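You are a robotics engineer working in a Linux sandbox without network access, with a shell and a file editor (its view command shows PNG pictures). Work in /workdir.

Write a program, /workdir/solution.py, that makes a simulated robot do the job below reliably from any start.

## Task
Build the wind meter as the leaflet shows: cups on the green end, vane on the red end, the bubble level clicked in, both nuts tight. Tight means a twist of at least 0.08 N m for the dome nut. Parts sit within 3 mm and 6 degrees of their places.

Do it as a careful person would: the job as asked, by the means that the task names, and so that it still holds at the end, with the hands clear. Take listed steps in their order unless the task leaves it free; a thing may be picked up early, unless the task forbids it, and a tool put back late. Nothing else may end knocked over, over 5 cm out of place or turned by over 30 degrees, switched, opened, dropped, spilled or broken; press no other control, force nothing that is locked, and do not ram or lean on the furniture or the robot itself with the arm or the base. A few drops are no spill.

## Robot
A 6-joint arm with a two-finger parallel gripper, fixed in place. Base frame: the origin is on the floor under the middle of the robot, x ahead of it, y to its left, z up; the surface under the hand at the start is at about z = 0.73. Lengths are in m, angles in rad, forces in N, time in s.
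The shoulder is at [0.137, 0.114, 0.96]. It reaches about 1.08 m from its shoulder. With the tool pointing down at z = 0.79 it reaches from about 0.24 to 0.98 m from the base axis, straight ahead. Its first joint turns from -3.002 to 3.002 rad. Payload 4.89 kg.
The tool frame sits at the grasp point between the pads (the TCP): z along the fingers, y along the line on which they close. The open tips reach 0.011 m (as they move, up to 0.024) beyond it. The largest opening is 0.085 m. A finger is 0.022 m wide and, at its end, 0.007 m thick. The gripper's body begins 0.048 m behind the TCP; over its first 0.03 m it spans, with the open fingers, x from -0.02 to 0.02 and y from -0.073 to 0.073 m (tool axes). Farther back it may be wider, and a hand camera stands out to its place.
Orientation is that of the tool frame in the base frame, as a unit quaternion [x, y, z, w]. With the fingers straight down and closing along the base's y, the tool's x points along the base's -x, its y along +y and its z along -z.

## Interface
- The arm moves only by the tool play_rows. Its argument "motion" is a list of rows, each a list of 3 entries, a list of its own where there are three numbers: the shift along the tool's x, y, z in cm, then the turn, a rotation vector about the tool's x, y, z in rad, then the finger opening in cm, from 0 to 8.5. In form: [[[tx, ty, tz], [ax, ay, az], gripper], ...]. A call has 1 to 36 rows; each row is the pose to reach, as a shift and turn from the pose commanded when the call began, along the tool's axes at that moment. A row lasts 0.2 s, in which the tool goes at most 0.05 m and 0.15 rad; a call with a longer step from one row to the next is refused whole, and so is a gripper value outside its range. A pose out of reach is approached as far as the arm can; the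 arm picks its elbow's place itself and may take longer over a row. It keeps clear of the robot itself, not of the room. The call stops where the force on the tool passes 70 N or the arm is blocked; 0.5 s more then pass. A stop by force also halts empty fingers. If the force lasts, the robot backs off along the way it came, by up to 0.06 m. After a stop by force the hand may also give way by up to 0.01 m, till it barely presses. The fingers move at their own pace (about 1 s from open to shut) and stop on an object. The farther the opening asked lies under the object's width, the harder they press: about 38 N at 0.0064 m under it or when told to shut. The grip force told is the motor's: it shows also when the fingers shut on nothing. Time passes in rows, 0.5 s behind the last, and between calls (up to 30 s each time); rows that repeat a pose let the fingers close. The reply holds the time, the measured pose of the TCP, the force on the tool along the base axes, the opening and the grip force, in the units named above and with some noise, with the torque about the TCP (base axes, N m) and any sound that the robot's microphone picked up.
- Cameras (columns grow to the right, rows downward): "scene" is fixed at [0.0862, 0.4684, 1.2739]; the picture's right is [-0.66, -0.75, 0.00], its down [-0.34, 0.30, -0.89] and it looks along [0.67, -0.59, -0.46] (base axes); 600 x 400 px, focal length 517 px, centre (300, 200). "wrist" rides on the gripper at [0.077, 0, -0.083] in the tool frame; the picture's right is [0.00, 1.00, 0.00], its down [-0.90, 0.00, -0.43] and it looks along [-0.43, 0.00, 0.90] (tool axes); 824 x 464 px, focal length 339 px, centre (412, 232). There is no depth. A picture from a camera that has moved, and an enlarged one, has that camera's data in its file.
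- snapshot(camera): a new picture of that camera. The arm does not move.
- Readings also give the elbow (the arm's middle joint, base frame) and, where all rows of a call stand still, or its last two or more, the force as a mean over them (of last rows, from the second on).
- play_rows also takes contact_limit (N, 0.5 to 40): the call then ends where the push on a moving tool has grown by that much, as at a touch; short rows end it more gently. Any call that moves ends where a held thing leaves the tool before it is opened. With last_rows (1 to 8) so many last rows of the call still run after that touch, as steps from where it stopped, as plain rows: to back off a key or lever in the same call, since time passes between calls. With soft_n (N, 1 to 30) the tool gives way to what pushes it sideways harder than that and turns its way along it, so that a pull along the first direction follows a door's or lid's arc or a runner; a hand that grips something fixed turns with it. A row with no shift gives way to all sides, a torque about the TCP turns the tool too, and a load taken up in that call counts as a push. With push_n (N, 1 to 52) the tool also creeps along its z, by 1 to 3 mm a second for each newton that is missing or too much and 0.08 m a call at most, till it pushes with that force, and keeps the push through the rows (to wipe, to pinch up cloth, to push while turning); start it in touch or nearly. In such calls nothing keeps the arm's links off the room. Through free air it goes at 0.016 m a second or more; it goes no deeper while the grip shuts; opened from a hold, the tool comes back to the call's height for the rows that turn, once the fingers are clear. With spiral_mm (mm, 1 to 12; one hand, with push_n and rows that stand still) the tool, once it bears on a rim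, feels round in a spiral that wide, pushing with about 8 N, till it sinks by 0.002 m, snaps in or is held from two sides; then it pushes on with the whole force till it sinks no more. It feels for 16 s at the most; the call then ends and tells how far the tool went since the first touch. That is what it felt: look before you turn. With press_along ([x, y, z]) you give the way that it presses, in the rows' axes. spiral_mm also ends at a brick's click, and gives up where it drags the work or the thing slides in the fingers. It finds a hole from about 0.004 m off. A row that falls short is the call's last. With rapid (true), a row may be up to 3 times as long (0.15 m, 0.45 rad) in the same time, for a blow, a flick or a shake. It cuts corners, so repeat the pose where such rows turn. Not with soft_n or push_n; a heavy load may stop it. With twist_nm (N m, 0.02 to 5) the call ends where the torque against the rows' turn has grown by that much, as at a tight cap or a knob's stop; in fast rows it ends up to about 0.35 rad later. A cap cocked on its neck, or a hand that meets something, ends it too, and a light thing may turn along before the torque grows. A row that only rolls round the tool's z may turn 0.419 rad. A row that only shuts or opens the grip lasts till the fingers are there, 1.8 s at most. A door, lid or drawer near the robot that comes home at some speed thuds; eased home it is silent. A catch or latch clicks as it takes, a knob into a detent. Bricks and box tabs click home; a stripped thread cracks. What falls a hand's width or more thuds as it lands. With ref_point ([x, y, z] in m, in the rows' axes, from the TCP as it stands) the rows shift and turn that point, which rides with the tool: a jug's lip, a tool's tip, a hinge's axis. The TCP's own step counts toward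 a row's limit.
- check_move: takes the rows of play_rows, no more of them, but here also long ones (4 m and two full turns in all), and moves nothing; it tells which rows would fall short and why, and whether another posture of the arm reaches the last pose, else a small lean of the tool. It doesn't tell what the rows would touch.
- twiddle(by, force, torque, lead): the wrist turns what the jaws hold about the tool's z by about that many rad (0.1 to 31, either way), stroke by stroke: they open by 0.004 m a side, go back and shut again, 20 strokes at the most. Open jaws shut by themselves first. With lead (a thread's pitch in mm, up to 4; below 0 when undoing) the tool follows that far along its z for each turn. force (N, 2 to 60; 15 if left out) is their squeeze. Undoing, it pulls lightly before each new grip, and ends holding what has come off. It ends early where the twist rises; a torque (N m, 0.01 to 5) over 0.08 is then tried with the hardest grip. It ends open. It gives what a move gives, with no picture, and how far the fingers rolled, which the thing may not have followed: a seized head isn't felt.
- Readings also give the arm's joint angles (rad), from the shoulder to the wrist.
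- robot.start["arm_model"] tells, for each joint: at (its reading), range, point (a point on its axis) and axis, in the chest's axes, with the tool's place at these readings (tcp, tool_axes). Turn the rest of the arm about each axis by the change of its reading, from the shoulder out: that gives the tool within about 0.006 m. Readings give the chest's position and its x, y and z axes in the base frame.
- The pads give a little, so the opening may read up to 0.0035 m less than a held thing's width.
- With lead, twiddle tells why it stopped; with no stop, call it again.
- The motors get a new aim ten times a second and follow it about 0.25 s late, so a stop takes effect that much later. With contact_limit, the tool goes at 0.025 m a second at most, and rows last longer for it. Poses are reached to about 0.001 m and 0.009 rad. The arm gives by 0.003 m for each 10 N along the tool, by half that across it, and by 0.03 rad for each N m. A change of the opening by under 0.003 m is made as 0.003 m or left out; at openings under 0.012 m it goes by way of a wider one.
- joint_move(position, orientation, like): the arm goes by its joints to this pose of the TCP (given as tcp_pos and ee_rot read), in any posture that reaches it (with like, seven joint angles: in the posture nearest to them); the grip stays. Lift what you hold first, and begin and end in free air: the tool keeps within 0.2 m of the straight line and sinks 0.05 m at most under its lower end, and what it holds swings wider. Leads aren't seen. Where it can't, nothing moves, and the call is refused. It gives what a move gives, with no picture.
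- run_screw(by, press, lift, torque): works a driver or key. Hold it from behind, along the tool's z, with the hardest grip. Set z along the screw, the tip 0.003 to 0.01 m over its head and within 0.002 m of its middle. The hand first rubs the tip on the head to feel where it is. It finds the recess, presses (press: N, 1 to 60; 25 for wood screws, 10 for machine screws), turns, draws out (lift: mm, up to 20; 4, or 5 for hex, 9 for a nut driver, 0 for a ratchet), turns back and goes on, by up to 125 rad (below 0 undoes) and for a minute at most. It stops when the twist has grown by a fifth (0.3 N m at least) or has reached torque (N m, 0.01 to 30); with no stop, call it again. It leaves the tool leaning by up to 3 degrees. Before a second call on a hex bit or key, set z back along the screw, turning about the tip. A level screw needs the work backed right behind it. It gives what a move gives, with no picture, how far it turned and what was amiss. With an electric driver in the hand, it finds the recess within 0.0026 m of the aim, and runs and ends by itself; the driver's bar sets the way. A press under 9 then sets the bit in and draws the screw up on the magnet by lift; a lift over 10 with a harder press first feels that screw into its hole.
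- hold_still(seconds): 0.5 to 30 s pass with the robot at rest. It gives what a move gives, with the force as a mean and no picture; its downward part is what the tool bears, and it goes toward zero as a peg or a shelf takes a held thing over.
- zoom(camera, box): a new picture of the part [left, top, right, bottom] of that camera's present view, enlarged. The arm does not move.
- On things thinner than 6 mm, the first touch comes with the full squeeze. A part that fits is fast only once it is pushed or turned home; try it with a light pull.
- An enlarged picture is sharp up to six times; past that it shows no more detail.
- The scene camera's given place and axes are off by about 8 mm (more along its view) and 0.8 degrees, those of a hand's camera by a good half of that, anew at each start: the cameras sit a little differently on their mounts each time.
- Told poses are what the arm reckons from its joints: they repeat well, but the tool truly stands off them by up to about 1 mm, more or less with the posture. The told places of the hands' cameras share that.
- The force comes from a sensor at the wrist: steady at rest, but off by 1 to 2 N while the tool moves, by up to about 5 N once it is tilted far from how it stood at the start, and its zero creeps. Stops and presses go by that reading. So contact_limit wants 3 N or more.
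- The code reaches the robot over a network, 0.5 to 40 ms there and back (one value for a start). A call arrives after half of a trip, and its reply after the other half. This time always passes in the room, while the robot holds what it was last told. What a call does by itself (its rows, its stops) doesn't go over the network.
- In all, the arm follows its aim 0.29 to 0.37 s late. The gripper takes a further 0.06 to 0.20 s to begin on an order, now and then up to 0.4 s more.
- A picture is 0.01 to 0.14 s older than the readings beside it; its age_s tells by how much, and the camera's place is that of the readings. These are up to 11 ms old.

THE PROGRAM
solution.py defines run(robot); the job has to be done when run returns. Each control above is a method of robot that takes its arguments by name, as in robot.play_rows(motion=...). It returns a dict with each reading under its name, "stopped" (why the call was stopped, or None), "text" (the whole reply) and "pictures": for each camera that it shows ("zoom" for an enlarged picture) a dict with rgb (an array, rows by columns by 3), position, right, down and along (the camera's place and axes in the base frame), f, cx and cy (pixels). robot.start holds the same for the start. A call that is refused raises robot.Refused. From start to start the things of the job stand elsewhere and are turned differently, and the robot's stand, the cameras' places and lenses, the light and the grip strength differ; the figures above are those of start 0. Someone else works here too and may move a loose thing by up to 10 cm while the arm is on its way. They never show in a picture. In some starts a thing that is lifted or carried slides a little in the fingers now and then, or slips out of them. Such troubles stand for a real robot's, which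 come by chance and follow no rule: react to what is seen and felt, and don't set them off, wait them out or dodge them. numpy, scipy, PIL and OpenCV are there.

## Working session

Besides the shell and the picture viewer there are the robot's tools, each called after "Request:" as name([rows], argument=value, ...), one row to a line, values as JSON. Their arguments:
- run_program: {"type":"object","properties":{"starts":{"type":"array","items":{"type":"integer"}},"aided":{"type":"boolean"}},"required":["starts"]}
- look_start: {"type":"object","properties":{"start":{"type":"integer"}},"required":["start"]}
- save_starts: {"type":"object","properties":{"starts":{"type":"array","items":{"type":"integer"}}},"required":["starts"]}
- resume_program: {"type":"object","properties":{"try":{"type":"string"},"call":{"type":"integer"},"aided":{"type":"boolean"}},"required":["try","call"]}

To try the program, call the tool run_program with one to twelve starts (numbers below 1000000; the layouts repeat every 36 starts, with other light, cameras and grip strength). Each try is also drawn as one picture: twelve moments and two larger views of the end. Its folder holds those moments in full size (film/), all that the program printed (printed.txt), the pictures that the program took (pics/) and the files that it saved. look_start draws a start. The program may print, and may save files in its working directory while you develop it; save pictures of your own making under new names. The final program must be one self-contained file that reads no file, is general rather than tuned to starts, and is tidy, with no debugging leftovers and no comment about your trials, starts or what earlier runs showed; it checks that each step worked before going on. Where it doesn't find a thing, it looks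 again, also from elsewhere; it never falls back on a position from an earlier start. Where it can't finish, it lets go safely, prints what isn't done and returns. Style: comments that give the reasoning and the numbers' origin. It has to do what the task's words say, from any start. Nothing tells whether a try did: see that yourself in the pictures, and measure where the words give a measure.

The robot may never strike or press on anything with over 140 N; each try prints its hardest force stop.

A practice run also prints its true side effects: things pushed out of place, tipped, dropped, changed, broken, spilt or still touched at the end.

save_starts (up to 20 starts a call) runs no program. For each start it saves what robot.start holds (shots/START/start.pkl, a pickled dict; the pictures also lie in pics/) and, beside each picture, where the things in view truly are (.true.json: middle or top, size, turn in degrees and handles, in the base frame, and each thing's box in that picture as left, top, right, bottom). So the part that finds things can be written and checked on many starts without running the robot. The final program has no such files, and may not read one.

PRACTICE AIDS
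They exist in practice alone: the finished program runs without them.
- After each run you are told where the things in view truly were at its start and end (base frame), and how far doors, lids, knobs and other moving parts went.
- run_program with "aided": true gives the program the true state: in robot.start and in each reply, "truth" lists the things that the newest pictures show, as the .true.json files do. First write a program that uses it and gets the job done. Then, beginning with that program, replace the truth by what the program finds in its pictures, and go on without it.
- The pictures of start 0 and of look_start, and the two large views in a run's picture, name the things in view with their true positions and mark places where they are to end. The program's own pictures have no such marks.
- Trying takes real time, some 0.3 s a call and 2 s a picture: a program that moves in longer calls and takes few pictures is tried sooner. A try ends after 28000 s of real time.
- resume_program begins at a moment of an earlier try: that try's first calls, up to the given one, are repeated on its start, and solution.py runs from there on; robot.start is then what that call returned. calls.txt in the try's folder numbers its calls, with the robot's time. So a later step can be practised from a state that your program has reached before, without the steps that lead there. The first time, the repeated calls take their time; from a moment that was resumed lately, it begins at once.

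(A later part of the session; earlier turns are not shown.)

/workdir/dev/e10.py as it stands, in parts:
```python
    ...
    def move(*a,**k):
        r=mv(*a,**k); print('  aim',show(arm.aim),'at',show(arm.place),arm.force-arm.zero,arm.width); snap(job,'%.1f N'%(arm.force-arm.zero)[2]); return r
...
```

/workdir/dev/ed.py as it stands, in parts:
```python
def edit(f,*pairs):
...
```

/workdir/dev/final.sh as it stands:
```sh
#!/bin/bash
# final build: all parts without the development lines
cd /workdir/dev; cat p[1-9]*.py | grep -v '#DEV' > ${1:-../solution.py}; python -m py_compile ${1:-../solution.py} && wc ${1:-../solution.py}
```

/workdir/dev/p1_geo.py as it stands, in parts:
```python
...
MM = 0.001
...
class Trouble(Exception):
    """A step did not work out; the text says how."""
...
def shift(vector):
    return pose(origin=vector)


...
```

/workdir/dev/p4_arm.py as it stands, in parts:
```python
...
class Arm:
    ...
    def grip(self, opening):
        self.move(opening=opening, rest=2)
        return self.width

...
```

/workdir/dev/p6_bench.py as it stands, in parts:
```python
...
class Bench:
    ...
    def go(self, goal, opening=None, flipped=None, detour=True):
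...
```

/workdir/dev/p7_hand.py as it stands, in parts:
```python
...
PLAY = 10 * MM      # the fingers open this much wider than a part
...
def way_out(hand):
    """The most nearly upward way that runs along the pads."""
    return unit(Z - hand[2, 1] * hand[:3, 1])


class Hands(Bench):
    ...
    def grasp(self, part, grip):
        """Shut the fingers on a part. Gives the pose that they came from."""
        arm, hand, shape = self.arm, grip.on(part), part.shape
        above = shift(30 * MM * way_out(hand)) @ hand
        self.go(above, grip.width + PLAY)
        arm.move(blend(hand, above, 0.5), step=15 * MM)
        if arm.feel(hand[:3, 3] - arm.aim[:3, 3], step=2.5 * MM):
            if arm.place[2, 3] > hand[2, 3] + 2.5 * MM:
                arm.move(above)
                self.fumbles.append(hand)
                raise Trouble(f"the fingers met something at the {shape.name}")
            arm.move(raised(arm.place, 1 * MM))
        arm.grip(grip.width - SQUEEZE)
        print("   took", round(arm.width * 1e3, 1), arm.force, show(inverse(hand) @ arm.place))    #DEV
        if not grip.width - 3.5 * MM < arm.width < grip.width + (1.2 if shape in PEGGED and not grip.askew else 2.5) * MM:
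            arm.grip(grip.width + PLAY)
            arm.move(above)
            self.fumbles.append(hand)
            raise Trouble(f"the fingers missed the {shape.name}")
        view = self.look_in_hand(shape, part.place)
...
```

```bash
cd /workdir/dev; cat p6_bench.py; cat t15.py; cat t42.py
```

```text
# ----------------------------------------------------------------------------------------
# The bench: what stands where, and moves and looks that keep clear of it
# ----------------------------------------------------------------------------------------

WIDE_BERTH = 12 * MM    # kept from all things on the way
LINK_RADIUS = 62 * MM   # of the wrist and the forearm
OPEN = 85 * MM


def is_sideways(hand):
    """A hand that points nearly level is reached with the wrist turned over."""
    return hand[2, 2] > -0.4


def hand_gap(hand, opening, points):
    """The least distance from the hand to the points, up to 30 mm."""
    low, high = hand_boxes(opening)
    points = apply(inverse(hand), points)
    points = points[((points > low.min(0) - 30 * MM) & (points < high.max(0) + 30 * MM)).all(1), None]
    return length(np.maximum(np.maximum(low - points, points - high), 0)).min(initial=30 * MM)


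class Space:
    """The room that some things leave to the hand and to what it holds."""

    def __init__(self, arm, things, held=None):
        self.arm = arm
        self.points = np.concatenate([thing.points for thing in things] + [[(0, 0, -1.0)]])
        self.tree = cKDTree(self.points)
        self.held = None if held is None else held.points[::3]

    def gap(self, hand, opening, flipped=False, floor=MAT_TOP, joints=None):
        """The least distance to a thing or the floor, up to 30 mm; -1 for a pose out of reach."""
        joints = self.arm.solve(hand, flipped) if joints is None else joints
        if joints is None:
            return -1.0
        links = self.arm.forward(joints)[1]
        low, high = hand_boxes(opening)
        upward = hand[2, :3]
        gaps = [30 * MM, self.tree.query(links, distance_upper_bound=0.1)[0].min() - LINK_RADIUS,
                links[:, 2].min() - LINK_RADIUS - MAT_TOP,
                hand[2, 3] + np.minimum(low * upward, high * upward).sum(1).min() - floor]
        gaps.append(hand_gap(hand, opening, self.points))
        if self.held is not None:
            held = apply(hand, self.held)
            gaps += [self.tree.query(held, distance_upper_bound=30 * MM)[0].min(), held[:, 2].min() - floor]
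        return min(gaps)

    def hides(self, hand, eye, point):
        """Whether something stands in the line of sight, short of the point's last 25 mm."""
        line = along_lines([eye], [point + 25 * MM * unit(eye - point)], 4 * MM)[0]
        trees = [self.tree] + ([] if self.held is None else [cKDTree(apply(hand, self.held))])
        return any(tree.query(line, distance_upper_bound=0.01)[0].min() < 8 * MM for tree in trees)


class Bench:
    def __init__(self, robot):
        self.arm = Arm(robot)
        self.eye = Eye(self.arm)
        self.things = []
        self.held = None    # a thing whose place is in the tool frame
        self.mat = find_mat([View(robot.start["pictures"]["scene"])])
        self.mat_colour = None
        self.first_views = []   # of the bench as it was before anything could fall

    def all(self, shape):
        return [thing for thing in self.things if thing.shape is shape]

    def space(self, *spared, loaded=True):
        return Space(self.arm, [t for t in self.things if t not in spared], self.held if loaded else None)

    # Moving

    def lifted(self, place, height, flipped):
        """The pose at a height over a place, drawn in toward the robot as far as the reach asks."""
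        inward = unit((self.arm.base - place[:3, 3]) * (1, 1, 0))
        for drawn in np.arange(0, 0.3, 0.01):
            above = shift(max(height - place[2, 3], 0) * Z + drawn * inward) @ place
            if self.arm.solve(above, flipped) is not None:
                return above
        return place

    def route(self, goal, opening):
        """The lowest way to a pose that keeps its berth, or None. The joints turn evenly between its corners.

        The parts lie near the table's edge, so a held one is led inward before it is raised.
        """
        arm, space = self.arm, self.space()
        start, flipped = arm.aim, arm.flipped
        ends = [(place, max(space.gap(place, opening, flipped, joints=joints), 0))
                for place, joints in ((start, arm.joints), (goal, None))]
        leads = (0.6, 0.45, 0.3, 0.15, 0) if self.held and start[2, 3] < min(goal[2, 3], MAT_TOP + 0.08) else (0,)
        backs = (0, 0), (0.06, 0.06), (0.06, 0), (0, 0.06)     # how far the hand draws back along itself at either end
        for berth, back, height, lead in itertools.product((WIDE_BERTH, 4 * MM), backs,
                                                           (0, 0.84, 0.88, 0.92, 0.96, 1.0, 1.06), leads):
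            first, last = start @ shift(-back[0] * Z), goal @ shift(-back[1] * Z)
            low = shift(lead * (last - first)[:3, 3] * (1, 1, 0)) @ first
            corners = [first, low, self.lifted(low, height, flipped), self.lifted(last, height, flipped), last, goal]
            joints = [arm.solve(place, flipped) for place in corners]
            # A stop may have left the hand just outside the easy reach; then the way begins at a later corner.
            joints = [arm.joints] + list(itertools.dropwhile(lambda angles: angles is None, joints[:2])) + joints[2:]
            if any(angles is None for angles in joints):
                continue
            path = []
            for first, last in zip(joints, joints[1:]):
                # No part of the hand moves by more than 20 mm from one trial to the next.
                count = int(np.abs(last - first) @ (0.9, 0.9, 0.5, 0.3, 0.25, 0.1) / (20 * MM) + 0.8)
                path += [(arm.forward(angles)[0], angles) for angles in np.linspace(first, last, count + 1)[1:]]
            # Close to its ends the way may be as tight as they are.
            if all(space.gap(place, opening, joints=angles) >= min(
                    [berth] + [gap - 1.5 * MM + 0.1 * length(place[:3, 3] - end[:3, 3]) for end, gap in ends])
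                   for place, angles in path[:-1]):
                return thinned(start, [place for place, _ in path[:-1]] + [goal])
        return None

    def aloft(self, goal):
        """A pose high above the near side of the mat, toward a goal."""
        spot = self.arm.base + 0.62 * level_way(heading(goal[:3, 3] - self.arm.base)) + 0.06 * Z
        return shift(spot) @ pointing_down(self.arm.bearing(spot))

    def go(self, goal, opening=None, flipped=None, detour=True):
        arm = self.arm
        flipped = is_sideways(goal) if flipped is None else flipped
        if flipped != arm.flipped:
            self.flip(goal, flipped)
        opening = arm.opening if opening is None else opening
        path = self.route(goal, arm.width if self.held else opening)
        if path is None and detour and not flipped:
            # There may be no single way out of one nook and into another.
            self.go(self.aloft(goal), detour=False)
            path = self.route(goal, arm.width if self.held else opening)
        if path is None:
            arm.feel(25 * MM * Z, step=5 * MM)      # should it be hemmed in here, the next try starts higher up
            raise Trouble("there is no free way for the arm")
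        stopped = arm.move(*path, opening=opening, rest=2)
        if stopped:
            raise Trouble(f"the arm was stopped on its way: {stopped}")
        arm.settle(goal, 2 * MM)

    def flip(self, goal, flipped):
        """Turn the wrist over, aloft.

        Only the last joint but one moves, by 50 degrees, through the stretch where it is straight.
        """
        arm = self.arm
        joints = arm.solve(self.aloft(goal))
        joints[3:] = joints[3] - 45 * DEG, (25 if flipped else -25) * DEG, np.clip(arm.joints[5], -2, 2)
        self.go(arm.forward(joints)[0], flipped=arm.flipped)
        joints[4] *= -1
        stopped = arm.swing(arm.forward(joints)[0], joints)
        if stopped or arm.flipped != flipped:
            raise Trouble(f"the wrist did not turn over: {stopped}")

    # Looking

    def viewpoint(self, spared, points, stands, unlike=(), flipped=False):
        """The first of the stands that is free and sees the points, from a side not yet seen."""
        space, sight, middle = self.space(), self.space(*spared), points.mean(0)
        for hand in stands:
            eye = apply(hand, self.eye.mount[:3, 3])
            if (all(unit(eye - middle) @ unit(view.eye - middle) < np.cos(22 * DEG) for view in unlike)
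                    and self.eye.takes_in(hand, points) and space.gap(hand, self.arm.width, flipped) >= WIDE_BERTH
                    and not sight.hides(hand, eye, middle)):
                return hand
        return None

    def stands(self, point, near, slant, distance, across, aside):
        """Poses for a look at a point; first those near a pose, at the slant and square to across."""
        if is_sideways(near):
            axis = unit(np.cross(Z, near[:3, 2]))
            hands = [turn(yaw * Z) @ turn(dip * axis) @ near
                     for yaw in np.arange(-60, 61, 20) * DEG for dip in np.arange(15, 61, 15) * DEG]
        else:
            hands = [pointing_down(heading(np.cross(near[:3, 1], Z)) + yaw, lean)
                     for yaw in np.arange(-180, 180, 30) * DEG for lean in np.arange(-45, 46, 15) * DEG]
        found = []
        for hand in hands:
            turned = length(turn_vector(inverse(near) @ hand))
            for off_axis, back in itertools.product((0, 11 * DEG, 20 * DEG), (0, 0.03, 0.07, 0.13, 0.2)):
                stand = self.eye.stand(point, distance + back, hand, off_axis, aside)
                sight = unit(apply(stand, self.eye.mount[:3, 3]) - point)
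                found.append((length(stand[:3, 3] - near[:3, 3]) + 0.12 * turned + back
                              + 0.4 * abs(np.arccos(sight[2]) - slant) + abs(sight @ across), stand))
        return [hand for _, hand in sorted(found, key=lambda entry: entry[0])]

    def look_at(self, things, points, near, slant=0.0, unlike=(), across=np.zeros(3), distance=0.15):
        """An enlarged picture of points on the given things, with the wrist in the posture of near."""
        middle, flipped = (points.min(0) + points.max(0)) / 2, is_sideways(near)
        # A held part may stand right before the camera, which then has to look past it.
        stands = (hand for aside in (0, 20, -20) for hand in self.stands(middle, near, slant, distance, across, aside * DEG))
        hand = self.viewpoint(things, points, stands, unlike, flipped)
        if hand is None:
            raise Trouble(f"there is no place to look at the {things[0].shape.name} from")
        self.go(hand, flipped=flipped)
        view = self.look(points)
        view.covers += [thing for thing in self.all(CROSS_ARM) if thing not in things]
        return view

    def free_spots(self, part):
        """Spots on the mat with room for a part and the fingers, the roomiest of the near ones first."""
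        spots = apply(self.mat, np.insert(patch(-5, 2, 14), 2, 0, 1) * 25 * MM)
        room = cKDTree(self.space(part).points[:, :2]).query(spots[:, :2])[0] - part.shape.size / 2
        merit = np.minimum(room, 0.04) - 0.05 * length(spots - self.arm.base)
        return [spots[k] for k in np.argsort(-merit)[:5] if room[k] > 5 * MM]

    def look(self, points):
        view = self.eye.look(points, 10 * MM)
        view.covers = self.all(CUP_RACK) + self.all(VANE_RACK)
        return view

    def overview(self, slant=0.0):
        """Six pictures that cover the mat and its verge, each from about 0.38 m."""
        hands, yaw = [], heading(self.mat[:3, 0])
        for forward, sideways in ((-0.1, -0.28), (-0.1, 0), (-0.1, 0.28), (0.11, 0.28), (0.11, 0), (0.11, -0.28)):
            point = apply(self.mat, (forward, sideways, 0))
            stands = (self.eye.stand(point, 0.38, pointing_down(yaw, lean), 12 * DEG)
                      for lean in slant + np.arange(0, 45, 4) * DEG)
            hands += [hand for hand in stands if self.arm.solve(hand) is not None][:1]
        return [self.wide_look(hand) for hand in hands]

    def wide_look(self, hand):
        """A picture without the bottom third, which the fingers fill."""
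        self.go(self.lifted(hand, 0, False), None if self.held else OPEN, flipped=False)
        return self.eye.zoom(np.r_[self.eye.size * (1 / 6, 0), self.eye.size * (5 / 6, 2 / 3)])

    def plan_of(self, views, covering=(), earlier=()):
        return Plan(views, self.mat, MAT_HALF + 0.11, self.mat_colour, covering, earlier)

    def first_survey(self):
        """Find the mat and the cross arm, and square the camera up roughly on the latter."""
        if self.mat is None:    # the scene camera did not show it, so the search starts ahead of the hand
            self.mat = shift(self.arm.place[:3, 3] * (1.4, 1.4, 0) + MAT_TOP * Z) @ turn(heading(self.arm.place[:3, 3]) * Z)
        for _ in range(3):
            views, guess = self.overview(), self.mat
            self.mat = find_mat(views)
            if self.mat is None:
                raise Trouble("the mat is not in sight")
            if length(self.mat[:3, 3] - guess[:3, 3]) < 0.05 and length(turn_vector(inverse(guess) @ self.mat)) < 0.15:
                break
        self.mat_colour = np.median(np.concatenate([view.rgb[greenish(view.rgb)] for view in views]), 0)
        rough = self.plan_of(views).search(MARKS[CROSS_ARM], 1, ALL_ROUND)[0][1]
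        sightings = [[], [], []]
        for view in views:
            if view.shows(apply(rough, CROSS_ARM.skin)).mean() > 0.35:
                place = locate([view], CROSS_ARM, rough, 20 * MM, 4 * DEG)[0]
                # The camera may sit up to 20 mm off along its view, so the distance is left open.
                place, met = best_of(search([view], CROSS_ARM, shift(farther * MM * unit(place[:3, 3] - view.eye)) @ place,
                                            slack([4, 4, 6], [0.6, 0.6, 1])) for farther in (-14, 0, 14))
                for seen, end in zip(sightings, (GREEN, SAME, RED)):
                    point = apply(place @ end, BEAM_TOP * Z)
                    if met > 0.5 and view.shows(point):
                        seen.append((view, view.on_plane(view.project(point), MAT_TOP + BEAM_TOP)))
        if any(sightings):
            self.correct(calibrate([seen for seen in sightings if seen], 0.5 * MM)[0], views)
        return views

    def correct(self, correction, views):
        self.eye.correction = correction
        for view in views:
            view.camera = view.told @ correction

    def calibrate_on(self, bearing, views):
        """Find the camera's true place from looks at a bearing, whose seal shows sharply from all sides."""
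        point, seen, hands = apply(bearing.place, 6 * MM * Z), [], []
        yaw = self.arm.bearing(point)
        for turned, lean, off_axis, aside, distance in (
                (0, 0, 10, 0, 0.24), (0, 25, 0, 0, 0.14), (0, -25, 25, 0, 0.14), (-80, 0, 10, 28, 0.15),
                (-150, -10, 22, 0, 0.14), (-80, 20, 5, -25, 0.16), (80, 20, 5, 25, 0.16), (80, 0, 10, -28, 0.15)):
            stands = (self.eye.stand(point, distance + back, pointing_down(yaw + (turned + veer) * DEG, lean * DEG),
                                     off_axis * DEG, aside * DEG)
                      for back in (0, 0.03, 0.07, 0.12) for veer in (0, 25, -25))
            hand = self.viewpoint([bearing], point[None], stands)
            if hand is None:
                continue
            self.go(hand)
            view = self.eye.look(point, 25 * MM)
            hands.append((view.hand, self.arm.offset))
            place = locate([view], BEARING, bearing.place, 14 * MM)[0]
            place = locate([view], BEARING, place, 2.5 * MM)[0]
            place, met = fit([view], BEARING, place, slack(8, 0.01))
            if met > 0.45:
                # Only the line of sight counts, so the point is put back on the known height.
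                seen.append((view, view.on_plane(view.project(apply(place, 6 * MM * Z)), point[2])))
        if len(seen) < 5:
            return False
        correction, residue = calibrate([seen], 0.15 * MM)
        print("   calibration", show(correction), round(residue * 1e3, 2))    #DEV
        if residue > 0.5 * MM:
            return False
        self.correct(correction, views)
        self.eye.centre_on_tool(hands)
        return True


def thinned(start, path):
    """Leave out as many of the poses as the length of a row allows."""
    kept = [start]
    for place, following in zip(path, path[1:]):
        step = inverse(kept[-1]) @ following
        bent = unit(place[:3, 3] - kept[-1][:3, 3]) @ unit(following[:3, 3] - place[:3, 3]) < 0.9
        if bent or length(step[:3, 3]) > ROW_SHIFT or length(turn_vector(step)) > ROW_TURN:
            kept.append(place)
    return kept[1:] + path[-1:]
"""offline smoke test of the planning: perfect robot, stubbed vision"""
exec(open('/workdir/dev/tl.py').read())
import re,traceback,builtins
VERB='-v' in sys.argv
def print(*a,**k):
    if VERB or str(a[0]).startswith(('==','Trouble','   bring','   turned','!!','   lay','   drag [')): builtins.print(*[x for x in a],**k)
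def tile(*a,**k): pass
def dump_held(*a): pass
def locate(views,shape,place,*a,**k): return place,.9
def fit(views,shape,place,*a,**k): return place,.9
search=fit
def rate_places(views,shape,places,*a,**k):
    r=np.zeros(len(places)); r[len(places)//2 if shape is not NUT else 7]=1; return r
class Fake:
    class Refused(Exception): pass
    def __init__(s,n):
        s.start=start_of(n); s.P=pose(Rotation.from_quat(s.start['ee_rot']).as_matrix(),s.start['tcp_pos']); s.flip=False; s.w=.085; s.cmd=.085; s.n=0; s.t=0; s.pics=0
        s.mount=inverse(s.P)@told_camera(s.start['pictures']['wrist']); s.j=np.array(s.start['joint angles']); s.tw=0
    def reply(s,**k):
        s.n+=1
        return dict(dict(tcp_pos=s.P[:3,3].copy(),ee_rot=Rotation.from_matrix(s.P[:3,:3]).as_quat(),ft_force=[0,0,0],grip_width=s.w,text='snap',stopped=None),**{'joint angles':s.j},**k)
    def setp(s,P):
        s.P=P; j=s.arm.solve(P,s.flip)
        if j is None: print('!! out of reach',show(P),s.flip)
        else:
            if np.abs(j-s.j[s.arm.real]).max()>1 and not s.jump: print('!! joint jump',j,s.j[s.arm.real])
            s.j=s.j.copy(); s.j[s.arm.real]=j
        s.jump=False
    jump=False
    def play_rows(s,motion,**k):
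        P0=s.P; last=SAME; assert len(motion)<=36
        for t,a,g in motion:
            M=pose(turn(a)[:3,:3],np.array(t)/100); d=inverse(last)@M; last=M
            assert length(d[:3,3])<=.05 and length(turn_vector(d))<=.15,show(d); assert 0<=g<=8.5
            s.setp(P0@M); s.t+=.2
        g/=100; s.t+=.6
        if abs(g-s.cmd)>1e-6:
            s.w=max(g+.007,.006)-(.001 if g==0 else 0) if g<s.cmd and length(last[:3,3])<1e-6 else g; s.cmd=g
        return s.reply()
    def zoom(s,camera,box):
        C=s.P@s.mount; s.pics+=1; s.n+=1
        return dict(pictures=dict(zoom=dict(rgb=np.zeros((20,30,3),np.uint8),position=C[:3,3],right=C[:3,0],down=C[:3,1],along=C[:3,2],f=339,cx=15,cy=10)))
    def joint_move(s,position,orientation,like):
        s.flip=like[s.arm.real[4]]<0; s.jump=True; s.setp(pose(Rotation.from_quat(orientation).as_matrix(),position)); return s.reply()
    def twiddle(s,**k):
        s.tw+=1; s.w=s.cmd=.032; return s.reply(**{'fingers rolled':19,'stopped':None if s.tw%2 else 'twist'})
for n in [int(a) for a in sys.argv[1:] if a[0]!='-']:
    rb=Fake(n); job=Job(rb); rb.arm=job.arm; cor,job.mat,things=pickle.load(open(f'/tmp/k{n}.pkl','rb'))
    job.things=[Thing(SH[a],b) for a,b in things]+[Thing(LOGGER,job.mat)]
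    for sh in set(PARTS):
        while len(job.all(sh))<PARTS.count(sh):
            t=Thing(sh,SAME); job.things.append(t); t.place=shift(job.free_spots(t)[0])@(lying(sh,90*DEG) if sh in PEGGED else SAME); print("== added",sh.name)
    job.things += [Thing(BEARING_STAND, raised(t.place, -ORIGIN_HEIGHT[BEARING])) for t in job.all(BEARING)]
    for t in job.things:
        if t.shape in PEGGED and job.holders(t): t.place=shift([*t.place[:2,3],.7645])@turn(heading(t.place[:3,0])*Z)
    for end in job.ends: end.tip = apply(job.cross_arm.place @ end.offset, end.top * Z)
    job.survey_again=lambda s=0: job.overview(s)
    def drag(part,job=job):
        Hands.drag_clear(job,part); part.place=shift((job.arm.place[:3,3]-apply(part.place,BOWL))*(1,1,0))@part.place
    job.drag_clear=drag
    job.lower=lambda seat,*a,job=job: job.arm.move(job.hand_for(seat))
    def bh(end,job=job,st={}):
        Job.bearing_height(job,end); st[id(end)]=st.get(id(end),0)+1; return [.036,.003,0][min(st[id(end)],3)-1]
    job.bearing_height=bh
    job.overview(); t0=time.time(); print('==',n,[round(np.degrees(np.arctan2(t.place[2,1],t.place[2,2]))) for t in job.all(CUP)])
    try:
        for st in job.steps()[1:]:
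            t1=time.time(); job.attempt(*st[1:]); print('#',st[0],rb.n,round(rb.t),round(time.time()-t1,1))
            if time.time()-t1>15: print('!! slow',st[0],round(time.time()-t1))
        job.withdraw()
    except Exception: print('!!',st[0],traceback.format_exc()[-700:])
    print('== calls',rb.n,'pics',rb.pics,'t',round(rb.t),'cpu',round(time.time()-t0))
src=open('/workdir/dev/t15.py').read(); i=src.index('for n in [int(a)')
exec(src[:i])
old=Job.attempt
def attempt(s,step,*a):
    if step.__name__=='screw_nut_on':
        builtins.print('tips',s.green.tip,s.red.tip,[show(t.place)[:4] for t in s.things if t.shape in (NUT,CUP,TAIL)],flush=True)
        try: return step(*a)
        except Trouble: builtins.print(traceback.format_exc()[-900:],show(s.arm.aim),s.held); sys.exit()
    return old(s,step,*a)
Job.attempt=attempt
exec(src[i:])
```

```bash
cd /workdir/dev; cat ed.py; python - <<'E'
exec(open('/workdir/dev/ed.py').read())
edit('p7_hand.py',
"""        above = shift(30 * MM * way_out(hand)) @ hand
        self.go(above, grip.width + PLAY)
""","""        above = shift(30 * MM * way_out(hand)) @ hand
        self.fumbles.append(hand)   # it counts as one until the fingers have shut on the part
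        self.go(above, grip.width + PLAY)
""",
"""                arm.move(above)
                self.fumbles.append(hand)
""","""                arm.move(above)
""",
"""            arm.move(above)
            self.fumbles.append(hand)
            raise Trouble(f"the fingers missed the {shape.name}")
""","""            arm.move(above)
            raise Trouble(f"the fingers missed the {shape.name}")
        self.fumbles.pop()
""")
E
(timeout 280 python -u t15.py 10 > /tmp/a10.txt 2>&1 &); timeout 280 python -u t15.py 2 3 4 | cut -c1-200; sleep 5; cut -c1-200 /tmp/a10.txt
```

```text
def edit(f,*pairs):
    f='/workdir/dev/'+f; s=open(f).read()
    for a,b in zip(pairs[::2],pairs[1::2]):
        if isinstance(a,tuple):
            i=s.index(a[0]); j=len(s) if a[1] is None else s.index(a[1],i+1); s=s[:i]+b+s[j:]
        else:
            assert s.count(a)>=1,(f,a); s=s.replace(a,b)
    open(f,'w').write(s)
== 2 [0, 89, 79]
   turned -90.0 0.042 [0 0 0] []
   turned 38.178487257669 0.042 [0 0 0] []
== calls 622 pics 150 t 787 cpu 40
== 3 [0, 0, 55]
   bring 0.015 [  0. -12.]
   lay nearer cup hub [939.31 346.1  737.99  -7.52  -0.    -0.  ] [728.7  -96.18 738.   -19.61   0.     0.  ] [937.64 346.8  764.8  157.48  10.   180.  ]
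   lay nearer wind cup [1011.4   301.34  747.31  -51.22    1.     55.33] [695.68  48.83 751.78 -56.22  -4.38  40.  ] [1017.98  280.3   768.67  123.85   12.12  159.19]
   turned -36.49353446907813 0.042 [0 0 0] []
== calls 652 pics 162 t 828 cpu 44
== 4 [86, 127, 80]
   turned -75.0 0.042 [0 0 0] []
   lay nearer wind cup [878.52 288.46 741.32 143.7   -7.47 127.24] [671.73 -16.62 742.78 165.79 -12.66  90.  ] [ 834.37  328.12  766.5  -164.01   -3.   -160.56]
   turned -135.0 0.042 [0 0 0] []
   turned 29.87362008568096 0.042 [0 0 0] []
== calls 653 pics 156 t 842 cpu 43
== 10 [0, 95, 59]
   lay nearer vane hub [ 938.76 -360.87  737.99  110.76    0.     -0.  ] [725.86  -1.04 738.   168.3    0.     0.  ] [ 937.7  -359.41  764.8   125.76   10.    180.  ]
   lay nearer wind cup [951.55 229.1  744.78  89.06  -6.76  95.43] [778.72 -11.98 742.78 168.3  -12.66  90.  ] [945.75 291.2  767.61 133.59  36.39 178.81]
   turned -90.0 0.042 [0 0 0] []
   turned 33.139537515289526 0.042 [0 0 0] []
   lay nearer dome nut [818.43 140.77 737.98   0.08   0.    -0.  ] [ 725.86   -1.04  738.   -146.7     0.      0.  ] [ 823.81  150.13  765.9  -119.92  -40.   -180.  ]
Trouble: there is no free way for the arm
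   lay nearer dome nut [818.43 140.77 737.98   0.08   0.    -0.  ] [725.86  -1.04 738.    33.3    0.     0.  ] [ 813.01  150.11  765.9   120.08   40.   -180.  ]
!! slow screw the red end's nut tight 23
== calls 692 pics 172 t 911 cpu 70
```

```bash
cd /workdir/dev; (timeout 500 python -u t15.py 5 6 7 8 9 17 18 > /tmp/a10.txt 2>&1 &); timeout 500 python -u t15.py 19 20 21 22 23 24 25 | cut -c1-120 | grep -v turned; sleep 20; cut -c1-120 /tmp/a10.txt | grep -v turned; ./final.sh; python chk.py | head -20
```

```text
== added bubble level
== 19 [0, 92, 102]
== calls 611 pics 148 t 773 cpu 40
== 20 [0, 0, 77]
   lay nearer wind cup [918.48 241.3  741.58 -69.14  -6.01  76.54] [641.24   4.36 742.78 -12.89 -12.66  90.  ] [924.04 2
== calls 633 pics 154 t 793 cpu 41
== 21 [0, 0, 93]
== calls 619 pics 150 t 766 cpu 33
== 22 [0, 0, 104]
   lay nearer wind cup [917.83 300.81 741.7   58.41  -3.68 103.51] [586.65  96.18 742.78 -53.4  -12.66  90.  ] [ 927.12 
== calls 631 pics 154 t 784 cpu 37
== 23 [89, 73, 90]
   lay nearer wind cup [ 735.7   280.17  736.81 -149.    -11.91   89.29] [672.01 -92.37 742.78 158.91 -12.66  90.  ] [ 6
== calls 655 pics 156 t 857 cpu 41
== 24 [0, 0, 92]
== calls 615 pics 150 t 762 cpu 37
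== 25 [95, 95, 173]
   lay nearer wind cup [514.9   30.19 742.72 -88.35 -22.42 173.36] [ 610.5  -179.51  743.62  148.69  -12.07  115.  ] [ 5
!! slow plug the second cup in 36
   lay nearer wind cup [ 702.31  173.62  736.32 -156.4    -5.84   95.43] [ 618.39  151.42  742.78 -178.22  -12.66   90. 
== calls 674 pics 162 t 895 cpu 74
== 5 [0, 0, 145]
   lay nearer vane hub [ 937.27 -408.68  737.98  -97.55    0.      0.  ] [ 675.33  -98.51  738.   -111.51    0.      0. 
   lay nearer wind cup [958.39 123.43 741.1   50.1   -3.78 144.93] [653.81 -49.01 742.78 -66.51 -12.66  90.  ] [ 972.31 
!! slow plug the third cup in 33
== calls 649 pics 158 t 818 cpu 70
== 6 [68, 95, 83]
/workdir/dev/p7_hand.py:410: UserWarning: Gimbal lock detected. Setting third angle to zero since it is not possible to 
  choice = self.choose_grip(part, grips, places, 10 * MM)
   lay nearer wind cup [335.64 707.52 749.42  56.37  -7.88  94.55] [481.23 339.84 742.78 120.39 -12.66  90.  ] [322.04 7
   lay nearer wind cup [277.44 620.64 739.34  79.42 -15.82  83.14] [409.53 415.61 742.78 -60.32 -12.66  90.  ] [ 281.77 
   lay nearer wind cup [391.44 876.7  737.66 -50.8   -5.07  68.42] [ 483.15  395.44  742.78 -150.32  -12.66   90.  ] [43
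== calls 709 pics 174 t 931 cpu 55
== 7 [93, 92, 45]
   lay nearer vane hub [ 948.63 -283.97  737.99   84.36   -0.     -0.  ] [673.34  -0.98 738.    77.28   0.     0.  ] [ 9
   lay nearer wind cup [1013.04  168.36  747.39   85.72   12.62   45.28] [725.99 -12.87 742.78 167.28 -12.66  90.  ] [10
== calls 674 pics 162 t 879 cpu 41
== 8 [0, 28, 114]
   lay nearer wind cup [765.87 121.25 750.   100.21  -2.6   28.44] [ 656.2  -119.67  747.99  -23.96   -7.49   65.  ] [ 7
== calls 640 pics 156 t 799 cpu 43
== 9 [0, 0, 122]
== calls 615 pics 150 t 756 cpu 35
== 17 [0, 0, 0]
== calls 604 pics 148 t 742 cpu 36
== 18 [84, 136, 93]
   lay nearer wind cup [ 888.34  243.68  739.65 -161.35  -10.93  136.27] [726.3  -10.31 742.78 167.51 -12.66  90.  ] [ 8
  2674  18335 142282 ../solution.py
unused local face skin
unused local right edge_maps
unused local down edge_maps
unused local move spread
unused local axis spread
unused local layer search
unused local yaws likely_places
unused local turning locate_anyhow
unused local turns proposals
unused local correction misses
unused local axis stands
unused local width round_grips
unused local tips round_grips
unused local width stem_grips
unused local middle stem_grips
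unused local tips tipping_grips
unused local middle tipping_grips
unused local space choose_seat
unused local disc hunt
unused local others spare_places
```

```bash
cd /workdir; cp solution.py final_v4.py; grep -c DEV solution.py; ls runs 2>/dev/null | tail -3; ls
```

```text
0
040_start25
041_start26
041_start27
__pycache__
bak24
bak28
bak30
bak31
bak41
dev
final_v1.py
final_v2.py
final_v3.py
final_v4.py
pics
runs
shots
solution.py
start0
```

Request:
run_program(starts=[28,29])

```text
start 28: the program ran to its end; ended at 2726 s after 1135 calls; force stops 0; side effects: none; picture: runs/044_start28/film.png
truly, at the start (base frame, m): cross arm on its foot middle [0.869, -0.105, 0.806], turned 7.0 degrees; speed sensor middle [0.813, -0.368, 0.742], turned 13.0 degrees; tall housing middle [0.695, -0.128, 0.763], turned -11.0 degrees; ball bearing middle [0.759, 0.043, 0.752], turned -90.0 degrees; cup hub middle [0.72, 0.253, 0.749], turned -79.0 degrees; wind cup middle [0.964, 0.189, 0.744], turned -53.0 degrees; wind cup middle [0.906, 0.114, 0.764], turned 90.0 degrees; wind cup middle [0.844, 0.114, 0.764], turned 90.0 degrees; direction sensor middle [0.699, -0.458, 0.742], turned 173.0 degrees; short housing middle [0.806, -0.433, 0.752], turned 25.0 degrees; ball bearing middle [0.76, -0.317, 0.752], turned -90.0 degrees; vane hub middle [1.006, -0.219, 0.749], turned -166.0 degrees; vane tail middle [0.862, -0.402, 0.783], turned -90.0 degrees; vane pointer middle [0.937, -0.379, 0.761], turned -90.0 degrees; dome nut middle [0.71, 0.129, 0.747], turned 109.0 degrees; dome nut middle [0.694, -0.411, 0.747], turned 164.0 degrees
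truly, at the end (base frame, m): cross arm on its foot middle [0.882, 0.007, 0.806], turned 108.0 degrees; tall housing middle [0.917, -0.102, 0.815], turned 82.0 degrees; cup hub middle [0.918, -0.102, 0.854], turned -110.0 degrees; wind cup middle [0.968, -0.099, 0.861], turned 10.0 degrees; wind cup middle [0.891, -0.059, 0.859], turned 130.0 degrees; wind cup middle [0.894, -0.146, 0.861], turned -110.0 degrees; short housing middle [0.847, 0.116, 0.804], turned 127.0 degrees; vane hub middle [0.847, 0.116, 0.832], turned -75.0 degrees; vane tail middle [0.83, 0.179, 0.856], turned 105.0 degrees; vane pointer middle [0.857, 0.077, 0.835], turned -75.0 degrees; dome nut middle [0.71, 0.129, 0.747], turned 109.0 degrees; dome nut middle [0.694, -0.411, 0.747], turned 164.0 degrees; bubble level middle [0.882, 0.007, 0.796], turned 28.0 degrees; left bearing peg middle [0.759, 0.043, 0.745], turned -90.0 degrees
Done: find the parts.
Done: bring the cross arm within reach.
Done: click the bubble level in.
Done: put the speed sensor on.
Done: put the direction sensor on.
Done: put the tall housing on.
Done: put the short housing on.
Done: press the green end's bearing on.
Done: press the red end's bearing on.
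Done: put the cup hub on.
Done: put the vane hub on.
Done: plug the first cup in.
Trouble: the part slipped out of the fingers
Trouble: the wind cup does not go into its place
Trouble: the wind cup does not go into its place
Done: plug the second cup in.
Done: plug the third cup in.
Done: plug the tail in.
Trouble: the vane pointer does not go into its place
Trouble: the vane pointer does not go into its place
Trouble: the part slipped out of the fingers
Trouble: the vane pointer is not in sight
Trouble: there is no place to look at the vane pointer from
Trouble: there is no place to look at the vane pointer from
Trouble: there is no place to look at the vane pointer from
Trouble: the vane pointer is not in sight
Trouble: the vane pointer is not where it was
Trouble: the vane pointer is not where it was
Trouble: the vane pointer is not where it was
Trouble: the vane pointer is not in sight
Trouble: there is no room to take the vane pointer
Giving up, as there is no room to take the vane pointer. Not done: plug the pointer in; turn the cups as drawn; turn the vane as drawn; screw the green end's nut tight; screw the red end's nut tight.

start 29: the program ran to its end; ended at 1513 s after 819 calls; force stops 0; side effects: none; picture: runs/044_start29/film.png
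truly, at the start (base frame, m): cross arm on its foot middle [0.816, -0.199, 0.806], turned -90.0 degrees; speed sensor middle [0.676, -0.456, 0.742], turned -126.0 degrees; tall housing middle [0.92, -0.096, 0.763], turned 72.0 degrees; ball bearing middle [0.701, -0.019, 0.752], turned -90.0 degrees; cup hub middle [0.662, -0.121, 0.749], turned 149.0 degrees; wind cup middle [0.97, 0.152, 0.742], turned -170.0 degrees; wind cup middle [0.848, 0.052, 0.764], turned 90.0 degrees; wind cup middle [0.786, 0.052, 0.764], turned 90.0 degrees; direction sensor middle [0.636, -0.06, 0.742], turned 79.0 degrees; short housing middle [0.938, -0.455, 0.752], turned 179.0 degrees; ball bearing middle [0.702, -0.379, 0.752], turned -90.0 degrees; vane hub middle [0.67, -0.562, 0.749], turned 0.0 degrees; vane tail middle [0.805, -0.464, 0.783], turned -90.0 degrees; vane pointer middle [0.879, -0.441, 0.761], turned -90.0 degrees; dome nut middle [0.632, 0.167, 0.747], turned -174.0 degrees; dome nut middle [0.697, -0.338, 0.747], turned 81.0 degrees
truly, at the end (base frame, m): cross arm on its foot middle [0.816, -0.157, 0.806], turned -85.0 degrees; tall housing middle [0.806, -0.043, 0.815], turned 92.0 degrees; cup hub middle [0.805, -0.043, 0.854], turned 118.0 degrees; wind cup middle [0.787, 0.004, 0.86], turned 118.0 degrees; wind cup middle [0.773, -0.081, 0.86], turned -122.0 degrees; wind cup middle [0.855, -0.052, 0.86], turned -2.0 degrees; short housing middle [0.827, -0.271, 0.804], turned -160.0 degrees; vane hub middle [0.72, -0.296, 0.75], turned 3.0 degrees; vane tail middle [0.655, -0.3, 0.771], turned -177.0 degrees; vane pointer middle [0.673, -0.198, 0.744], turned -87.0 degrees; dome nut middle [0.632, 0.167, 0.747], turned -174.0 degrees; dome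 nut middle [0.697, -0.338, 0.747], turned 81.0 degrees; bubble level middle [0.816, -0.157, 0.796], turned -110.0 degrees; left bearing peg middle [0.701, -0.019, 0.745], turned -90.0 degrees; green kit board middle [0.797, -0.199, 0.734], turned -90.0 degrees; right bearing peg middle [0.702, -0.379, 0.745], turned -90.0 degrees
Done: find the parts.
Done: bring the cross arm within reach.
Done: click the bubble level in.
Done: put the speed sensor on.
Trouble: the direction sensor is not where it was
Done: put the direction sensor on.
Done: put the tall housing on.
Done: put the short housing on.
Done: press the green end's bearing on.
Done: press the red end's bearing on.
Done: put the cup hub on.
Done: put the vane hub on.
Done: plug the first cup in.
Done: plug the second cup in.
Done: plug the third cup in.
Done: plug the tail in.
Trouble: the vane pointer does not go into its place
Trouble: the vane hub is not where it was
Trouble: the vane hub is not where it was
Trouble: the vane hub is not where it was
Trouble: the vane hub is not where it was
Trouble: the vane hub is not where it was
Trouble: the vane hub is not where it was
Trouble: the vane hub is not where it was
Trouble: the vane hub is not where it was
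Trouble: the vane hub is not where it was
Trouble: the vane pointer is not where it was
Trouble: the vane hub is not where it was
Trouble: the vane hub is not where it was
Giving up, as the vane hub is not where it was. Not done: plug the pointer in; turn the cups as drawn; turn the vane as drawn; screw the green end's nut tight; screw the red end's nut tight.
```

```bash
cd /workdir; ls runs/044_start28 runs/044_start29; cat dev/pl.py; diff final_v3.py final_v4.py | head -230
```

```text
runs/044_start28:
calls.txt
film
film.png
pics
printed.txt
solution.py

runs/044_start29:
calls.txt
film
film.png
pics
printed.txt
solution.py
"""list the pictures of a run with the hand's pose: pl.py RUN from to"""
exec(open('/workdir/dev/tl.py').read())
import json,glob,os
run=sys.argv[1]; a,b=int(sys.argv[2]),int(sys.argv[3])
for f in sorted(glob.glob(f'/workdir/runs/{run}/pics/*.json'),key=lambda f:int(os.path.basename(f).split('_')[0])):
    n=int(os.path.basename(f).split('_')[0])
    if a<=n<=b:
        p=json.load(open(f)); e=np.array(p['position']); d=np.array(p['along'])
        ray=np.array(p['right'])*(412-p['cx'])/p['f']+np.array(p['down'])*(232-p['cy'])/p['f']+d
        print(os.path.basename(f)[:-5],(e*1e3).round(),'f',round(p['f']),'at .74',((e+ray*(.745-e[2])/ray[2])*1e3).round()[:2],'at .85',((e+ray*(.85-e[2])/ray[2])*1e3).round()[:2])
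335c335,336
< VANE_RACK = Shape("vane rack", block(-21, 78, 0, 5, 110), block(-13, 13, 5, 23, 110))
---
> VANE_RACK = Shape("vane rack", block(-21, 78, 0, 5, 110), block(-13, 13, 5, 23, 110),      # with posts under nose and fin
>                   block(33, 41, 5, 19.5, 22, shift(37.5 * MM * Y)), block(70, 78, 5, 15, 22, shift(-37.5 * MM * Y)))
953c954
<     def search(self, marks, count, yaws=(0.0,), apart=20 * MM):
---
>     def search(self, marks, count, yaws=(0.0,), apart=20 * MM, beyond=-np.inf):
963c964
<         best, found = heat.max(0), []
---
>         best, found = np.where(self.cells[..., 0] > beyond, heat.max(0), -1), []
1093,1094c1094,1095
<     elif shape is LEAFLET:
<         found = plan.search(MARKS[shape], 1, np.arange(-8, 8.1) * DEG)
---
>     elif shape is LEAFLET:      # it stands behind the mat, on which the white beam looks much like its edge
>         found = plan.search(MARKS[shape], 1, np.arange(-8, 8.1) * DEG, beyond=MAT_HALF[0])
1314c1315
<     def stands(self, point, near, slant, distance, across):
---
>     def stands(self, point, near, slant, distance, across, aside):
1327c1328
<                 stand = self.eye.stand(point, distance + back, hand, off_axis)
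---
>                 stand = self.eye.stand(point, distance + back, hand, off_axis, aside)
1336c1337,1339
<         hand = self.viewpoint(things, points, self.stands(middle, near, slant, distance, across), unlike, flipped)
---
>         # A held part may stand right before the camera, which then has to look past it.
>         stands = (hand for aside in (0, 20, -20) for hand in self.stands(middle, near, slant, distance, across, aside * DEG))
>         hand = self.viewpoint(things, points, stands, unlike, flipped)
1574a1578,1583
> def alike(hand, other):
>     """Whether two hands have their fingers in much the same places."""
>     between = inverse(hand) @ other
>     return length(between[:3, 3]) < 6 * MM and min(abs(between[1, 1]), between[2, 2]) > np.cos(13 * DEG)
> 
> 
1587a1597
>         self.fumbles = []   # hands at which a part could not be taken
1617a1628
>         holder = np.concatenate([thing.points for thing in self.holders(part)] + [np.zeros((0, 3))])
1631c1642,1643
<             if hand[2, 2] > -0.6:
---
>             fumbles = sum(alike(hand, other) for other in self.fumbles)
>             if hand[2, 2] > -0.6 or fumbles > 1:
1633,1634c1645,1647
<             total = self.merit(here, hand, grip.width, 30 * MM, floor) - grip.cost
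<             if total == -np.inf or total + 5 < best[0] or hand_gap(hand, grip.width + 7 * MM, part.points) < 0.5 * MM:
---
>             total = self.merit(here, hand, grip.width, 30 * MM, floor) - grip.cost - 3 * fumbles
>             if (total == -np.inf or total + 5 < best[0] or hand_gap(hand, grip.width + 7 * MM, part.points) < 0.5 * MM
>                     or hand_gap(raised(hand, 0.5 * MM), grip.width + PLAY, holder) == 0):
1727a1741
>         self.fumbles.append(hand)   # it counts as one until the fingers have shut on the part
1739a1754
>         self.fumbles.pop()
1952a1968
>         self.overhung = []  # a shape for each time that a rotor was turned away from such a part
2071c2087
<         if met < 0.5:
---
>         if met < (0.5 if end.measured else 0.38):   # two views may disagree by half a millimetre
2145,2146c2161,2163
<                            if length((other.points - parts[0].middle)[:, :2]).min() < 0.09]
<             if overhanging and self.holders(parts[0]):
---
>                            if length((other.points - parts[0].middle)[:, :2]).min() < 0.11]
>             if overhanging and self.holders(parts[0]) and self.overhung.count(shape) < 3:
>                 self.overhung.append(shape)
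2604c2621
<         for slant in np.array([0, 0, 20, -12, 10, 0, 20, -12]) * DEG:
---
>         for slant in np.r_[0, np.tile([0, 20, -12, 10], 3)] * DEG:
```

View /workdir/runs/044_start29/film.png

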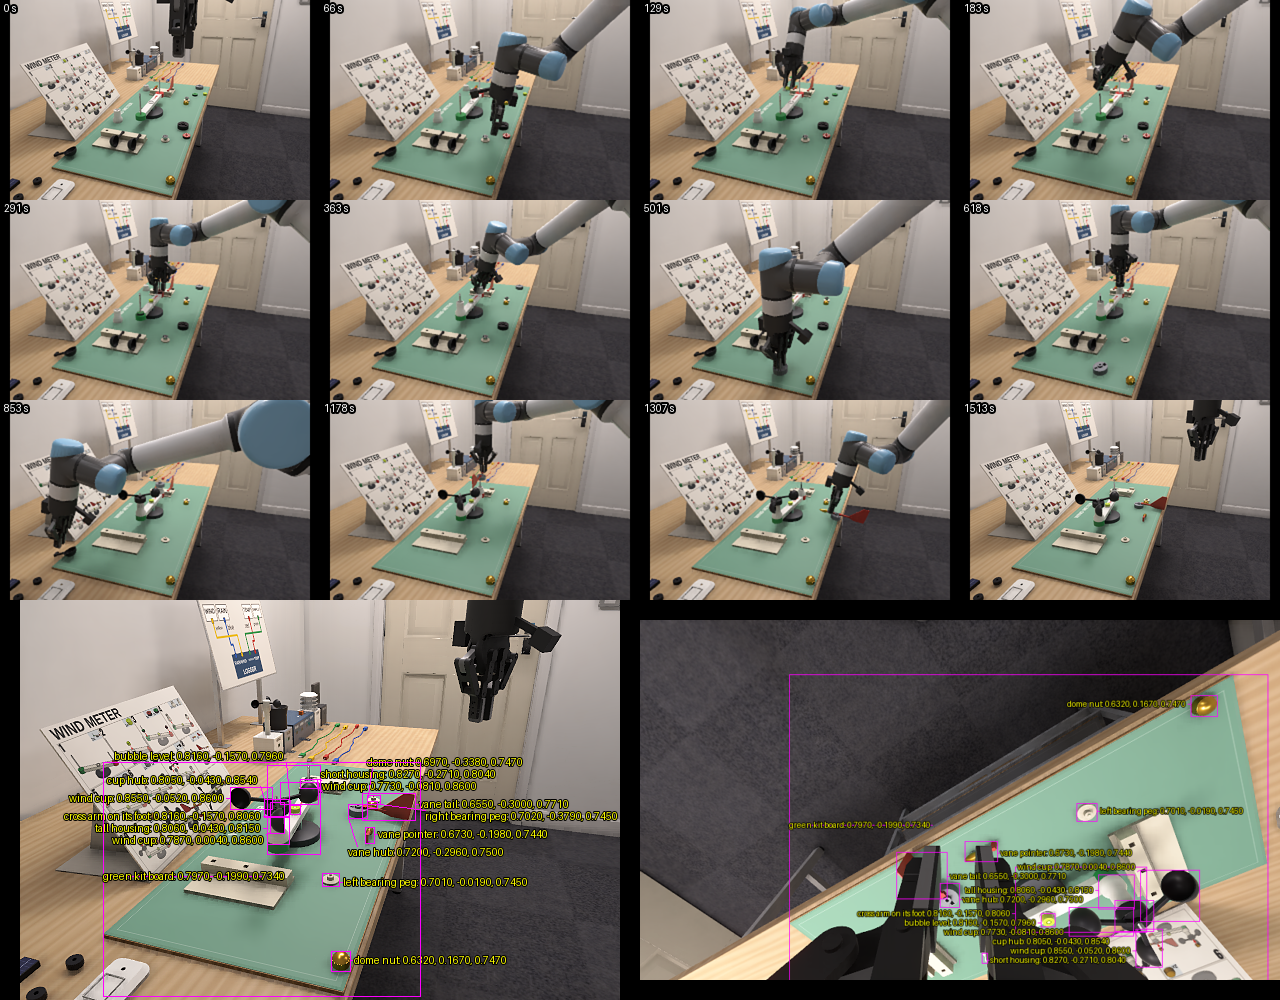

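```bash
cd /workdir; head -3 runs/044_start29/calls.txt | cut -c1-250; awk 'NR>560 && NR<700' runs/044_start29/calls.txt | cut -c1-170
```

```text
1 4.5 s play_rows
2 4.5 s zoom
3 7.2 s play_rows
561 1004.4 s play_rows
562 1004.4 s zoom
563 1007.1 s play_rows
564 1007.1 s zoom
565 1010.1 s play_rows
566 1010.1 s zoom
567 1021.0 s play_rows
568 1021.1 s zoom
569 1022.0 s play_rows
570 1025.2 s play_rows
571 1026.7 s play_rows
572 1028.0 s play_rows
573 1030.6 s play_rows
574 1030.6 s zoom
575 1033.0 s play_rows
576 1033.0 s zoom
577 1038.9 s play_rows
578 1039.8 s play_rows
579 1041.9 s play_rows
580 1042.7 s play_rows
581 1044.4 s play_rows
582 1044.4 s zoom
583 1045.7 s play_rows
584 1052.2 s play_rows
585 1052.2 s zoom
586 1054.9 s play_rows
587 1054.9 s zoom
588 1059.1 s play_rows
589 1059.1 s zoom
590 1061.8 s play_rows
591 1061.8 s zoom
592 1064.8 s play_rows
593 1064.8 s zoom
594 1066.9 s play_rows
595 1066.9 s zoom
596 1069.9 s play_rows
597 1069.9 s zoom
598 1072.6 s play_rows
599 1072.6 s zoom
600 1083.9 s play_rows
601 1083.9 s zoom
602 1086.6 s play_rows
603 1086.6 s zoom
604 1090.6 s play_rows
605 1090.6 s zoom
606 1093.2 s play_rows
607 1093.2 s zoom
608 1096.1 s play_rows
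609 1096.1 s zoom
610 1098.5 s play_rows
611 1098.5 s zoom
612 1101.2 s play_rows
613 1101.2 s zoom
614 1104.2 s play_rows
615 1104.2 s zoom
616 1116.3 s play_rows
617 1116.3 s zoom
618 1117.2 s play_rows
619 1119.0 s play_rows
620 1120.7 s play_rows
621 1122.0 s play_rows
622 1124.6 s play_rows
623 1124.6 s zoom
624 1127.0 s play_rows
625 1127.0 s zoom
626 1132.9 s play_rows
627 1133.7 s play_rows
628 1135.8 s play_rows
629 1136.7 s play_rows
630 1138.6 s play_rows
631 1138.6 s zoom
632 1139.9 s play_rows
633 1146.0 s play_rows
634 1146.1 s zoom
635 1148.5 s play_rows
636 1148.5 s zoom
637 1153.2 s play_rows
638 1153.2 s zoom
639 1155.7 s play_rows
640 1155.7 s zoom
641 1158.2 s play_rows
642 1158.2 s zoom
643 1160.4 s play_rows
644 1160.4 s zoom
645 1163.0 s play_rows
646 1163.0 s zoom
647 1165.5 s play_rows
648 1165.5 s zoom
649 1177.6 s play_rows
650 1177.6 s zoom
651 1180.1 s play_rows
652 1180.1 s zoom
653 1184.5 s play_rows
654 1184.5 s zoom
655 1187.2 s play_rows
656 1187.2 s zoom
657 1189.8 s play_rows
658 1189.8 s zoom
659 1192.1 s play_rows
660 1192.1 s zoom
661 1194.8 s play_rows
662 1194.8 s zoom
663 1197.8 s play_rows
664 1197.8 s zoom
665 1209.1 s play_rows
666 1209.1 s zoom
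667 1210.0 s play_rows
668 1211.3 s play_rows
669 1213.0 s play_rows
670 1214.3 s play_rows
671 1216.9 s play_rows
672 1216.9 s zoom
673 1219.5 s play_rows
674 1219.5 s zoom
675 1225.1 s play_rows
676 1226.0 s play_rows
677 1227.9 s play_rows
678 1229.7 s play_rows
679 1229.7 s zoom
680 1231.2 s play_rows
681 1238.4 s play_rows
682 1238.4 s zoom
683 1241.0 s play_rows
684 1241.0 s zoom
685 1245.6 s play_rows
686 1245.6 s zoom
687 1248.3 s play_rows
688 1248.3 s zoom
689 1251.3 s play_rows
690 1251.3 s zoom
691 1253.4 s play_rows
692 1253.4 s zoom
693 1256.3 s play_rows
694 1256.3 s zoom
695 1259.1 s play_rows
696 1259.1 s zoom
697 1271.5 s play_rows
698 1271.5 s zoom
699 1274.4 s play_rows
```

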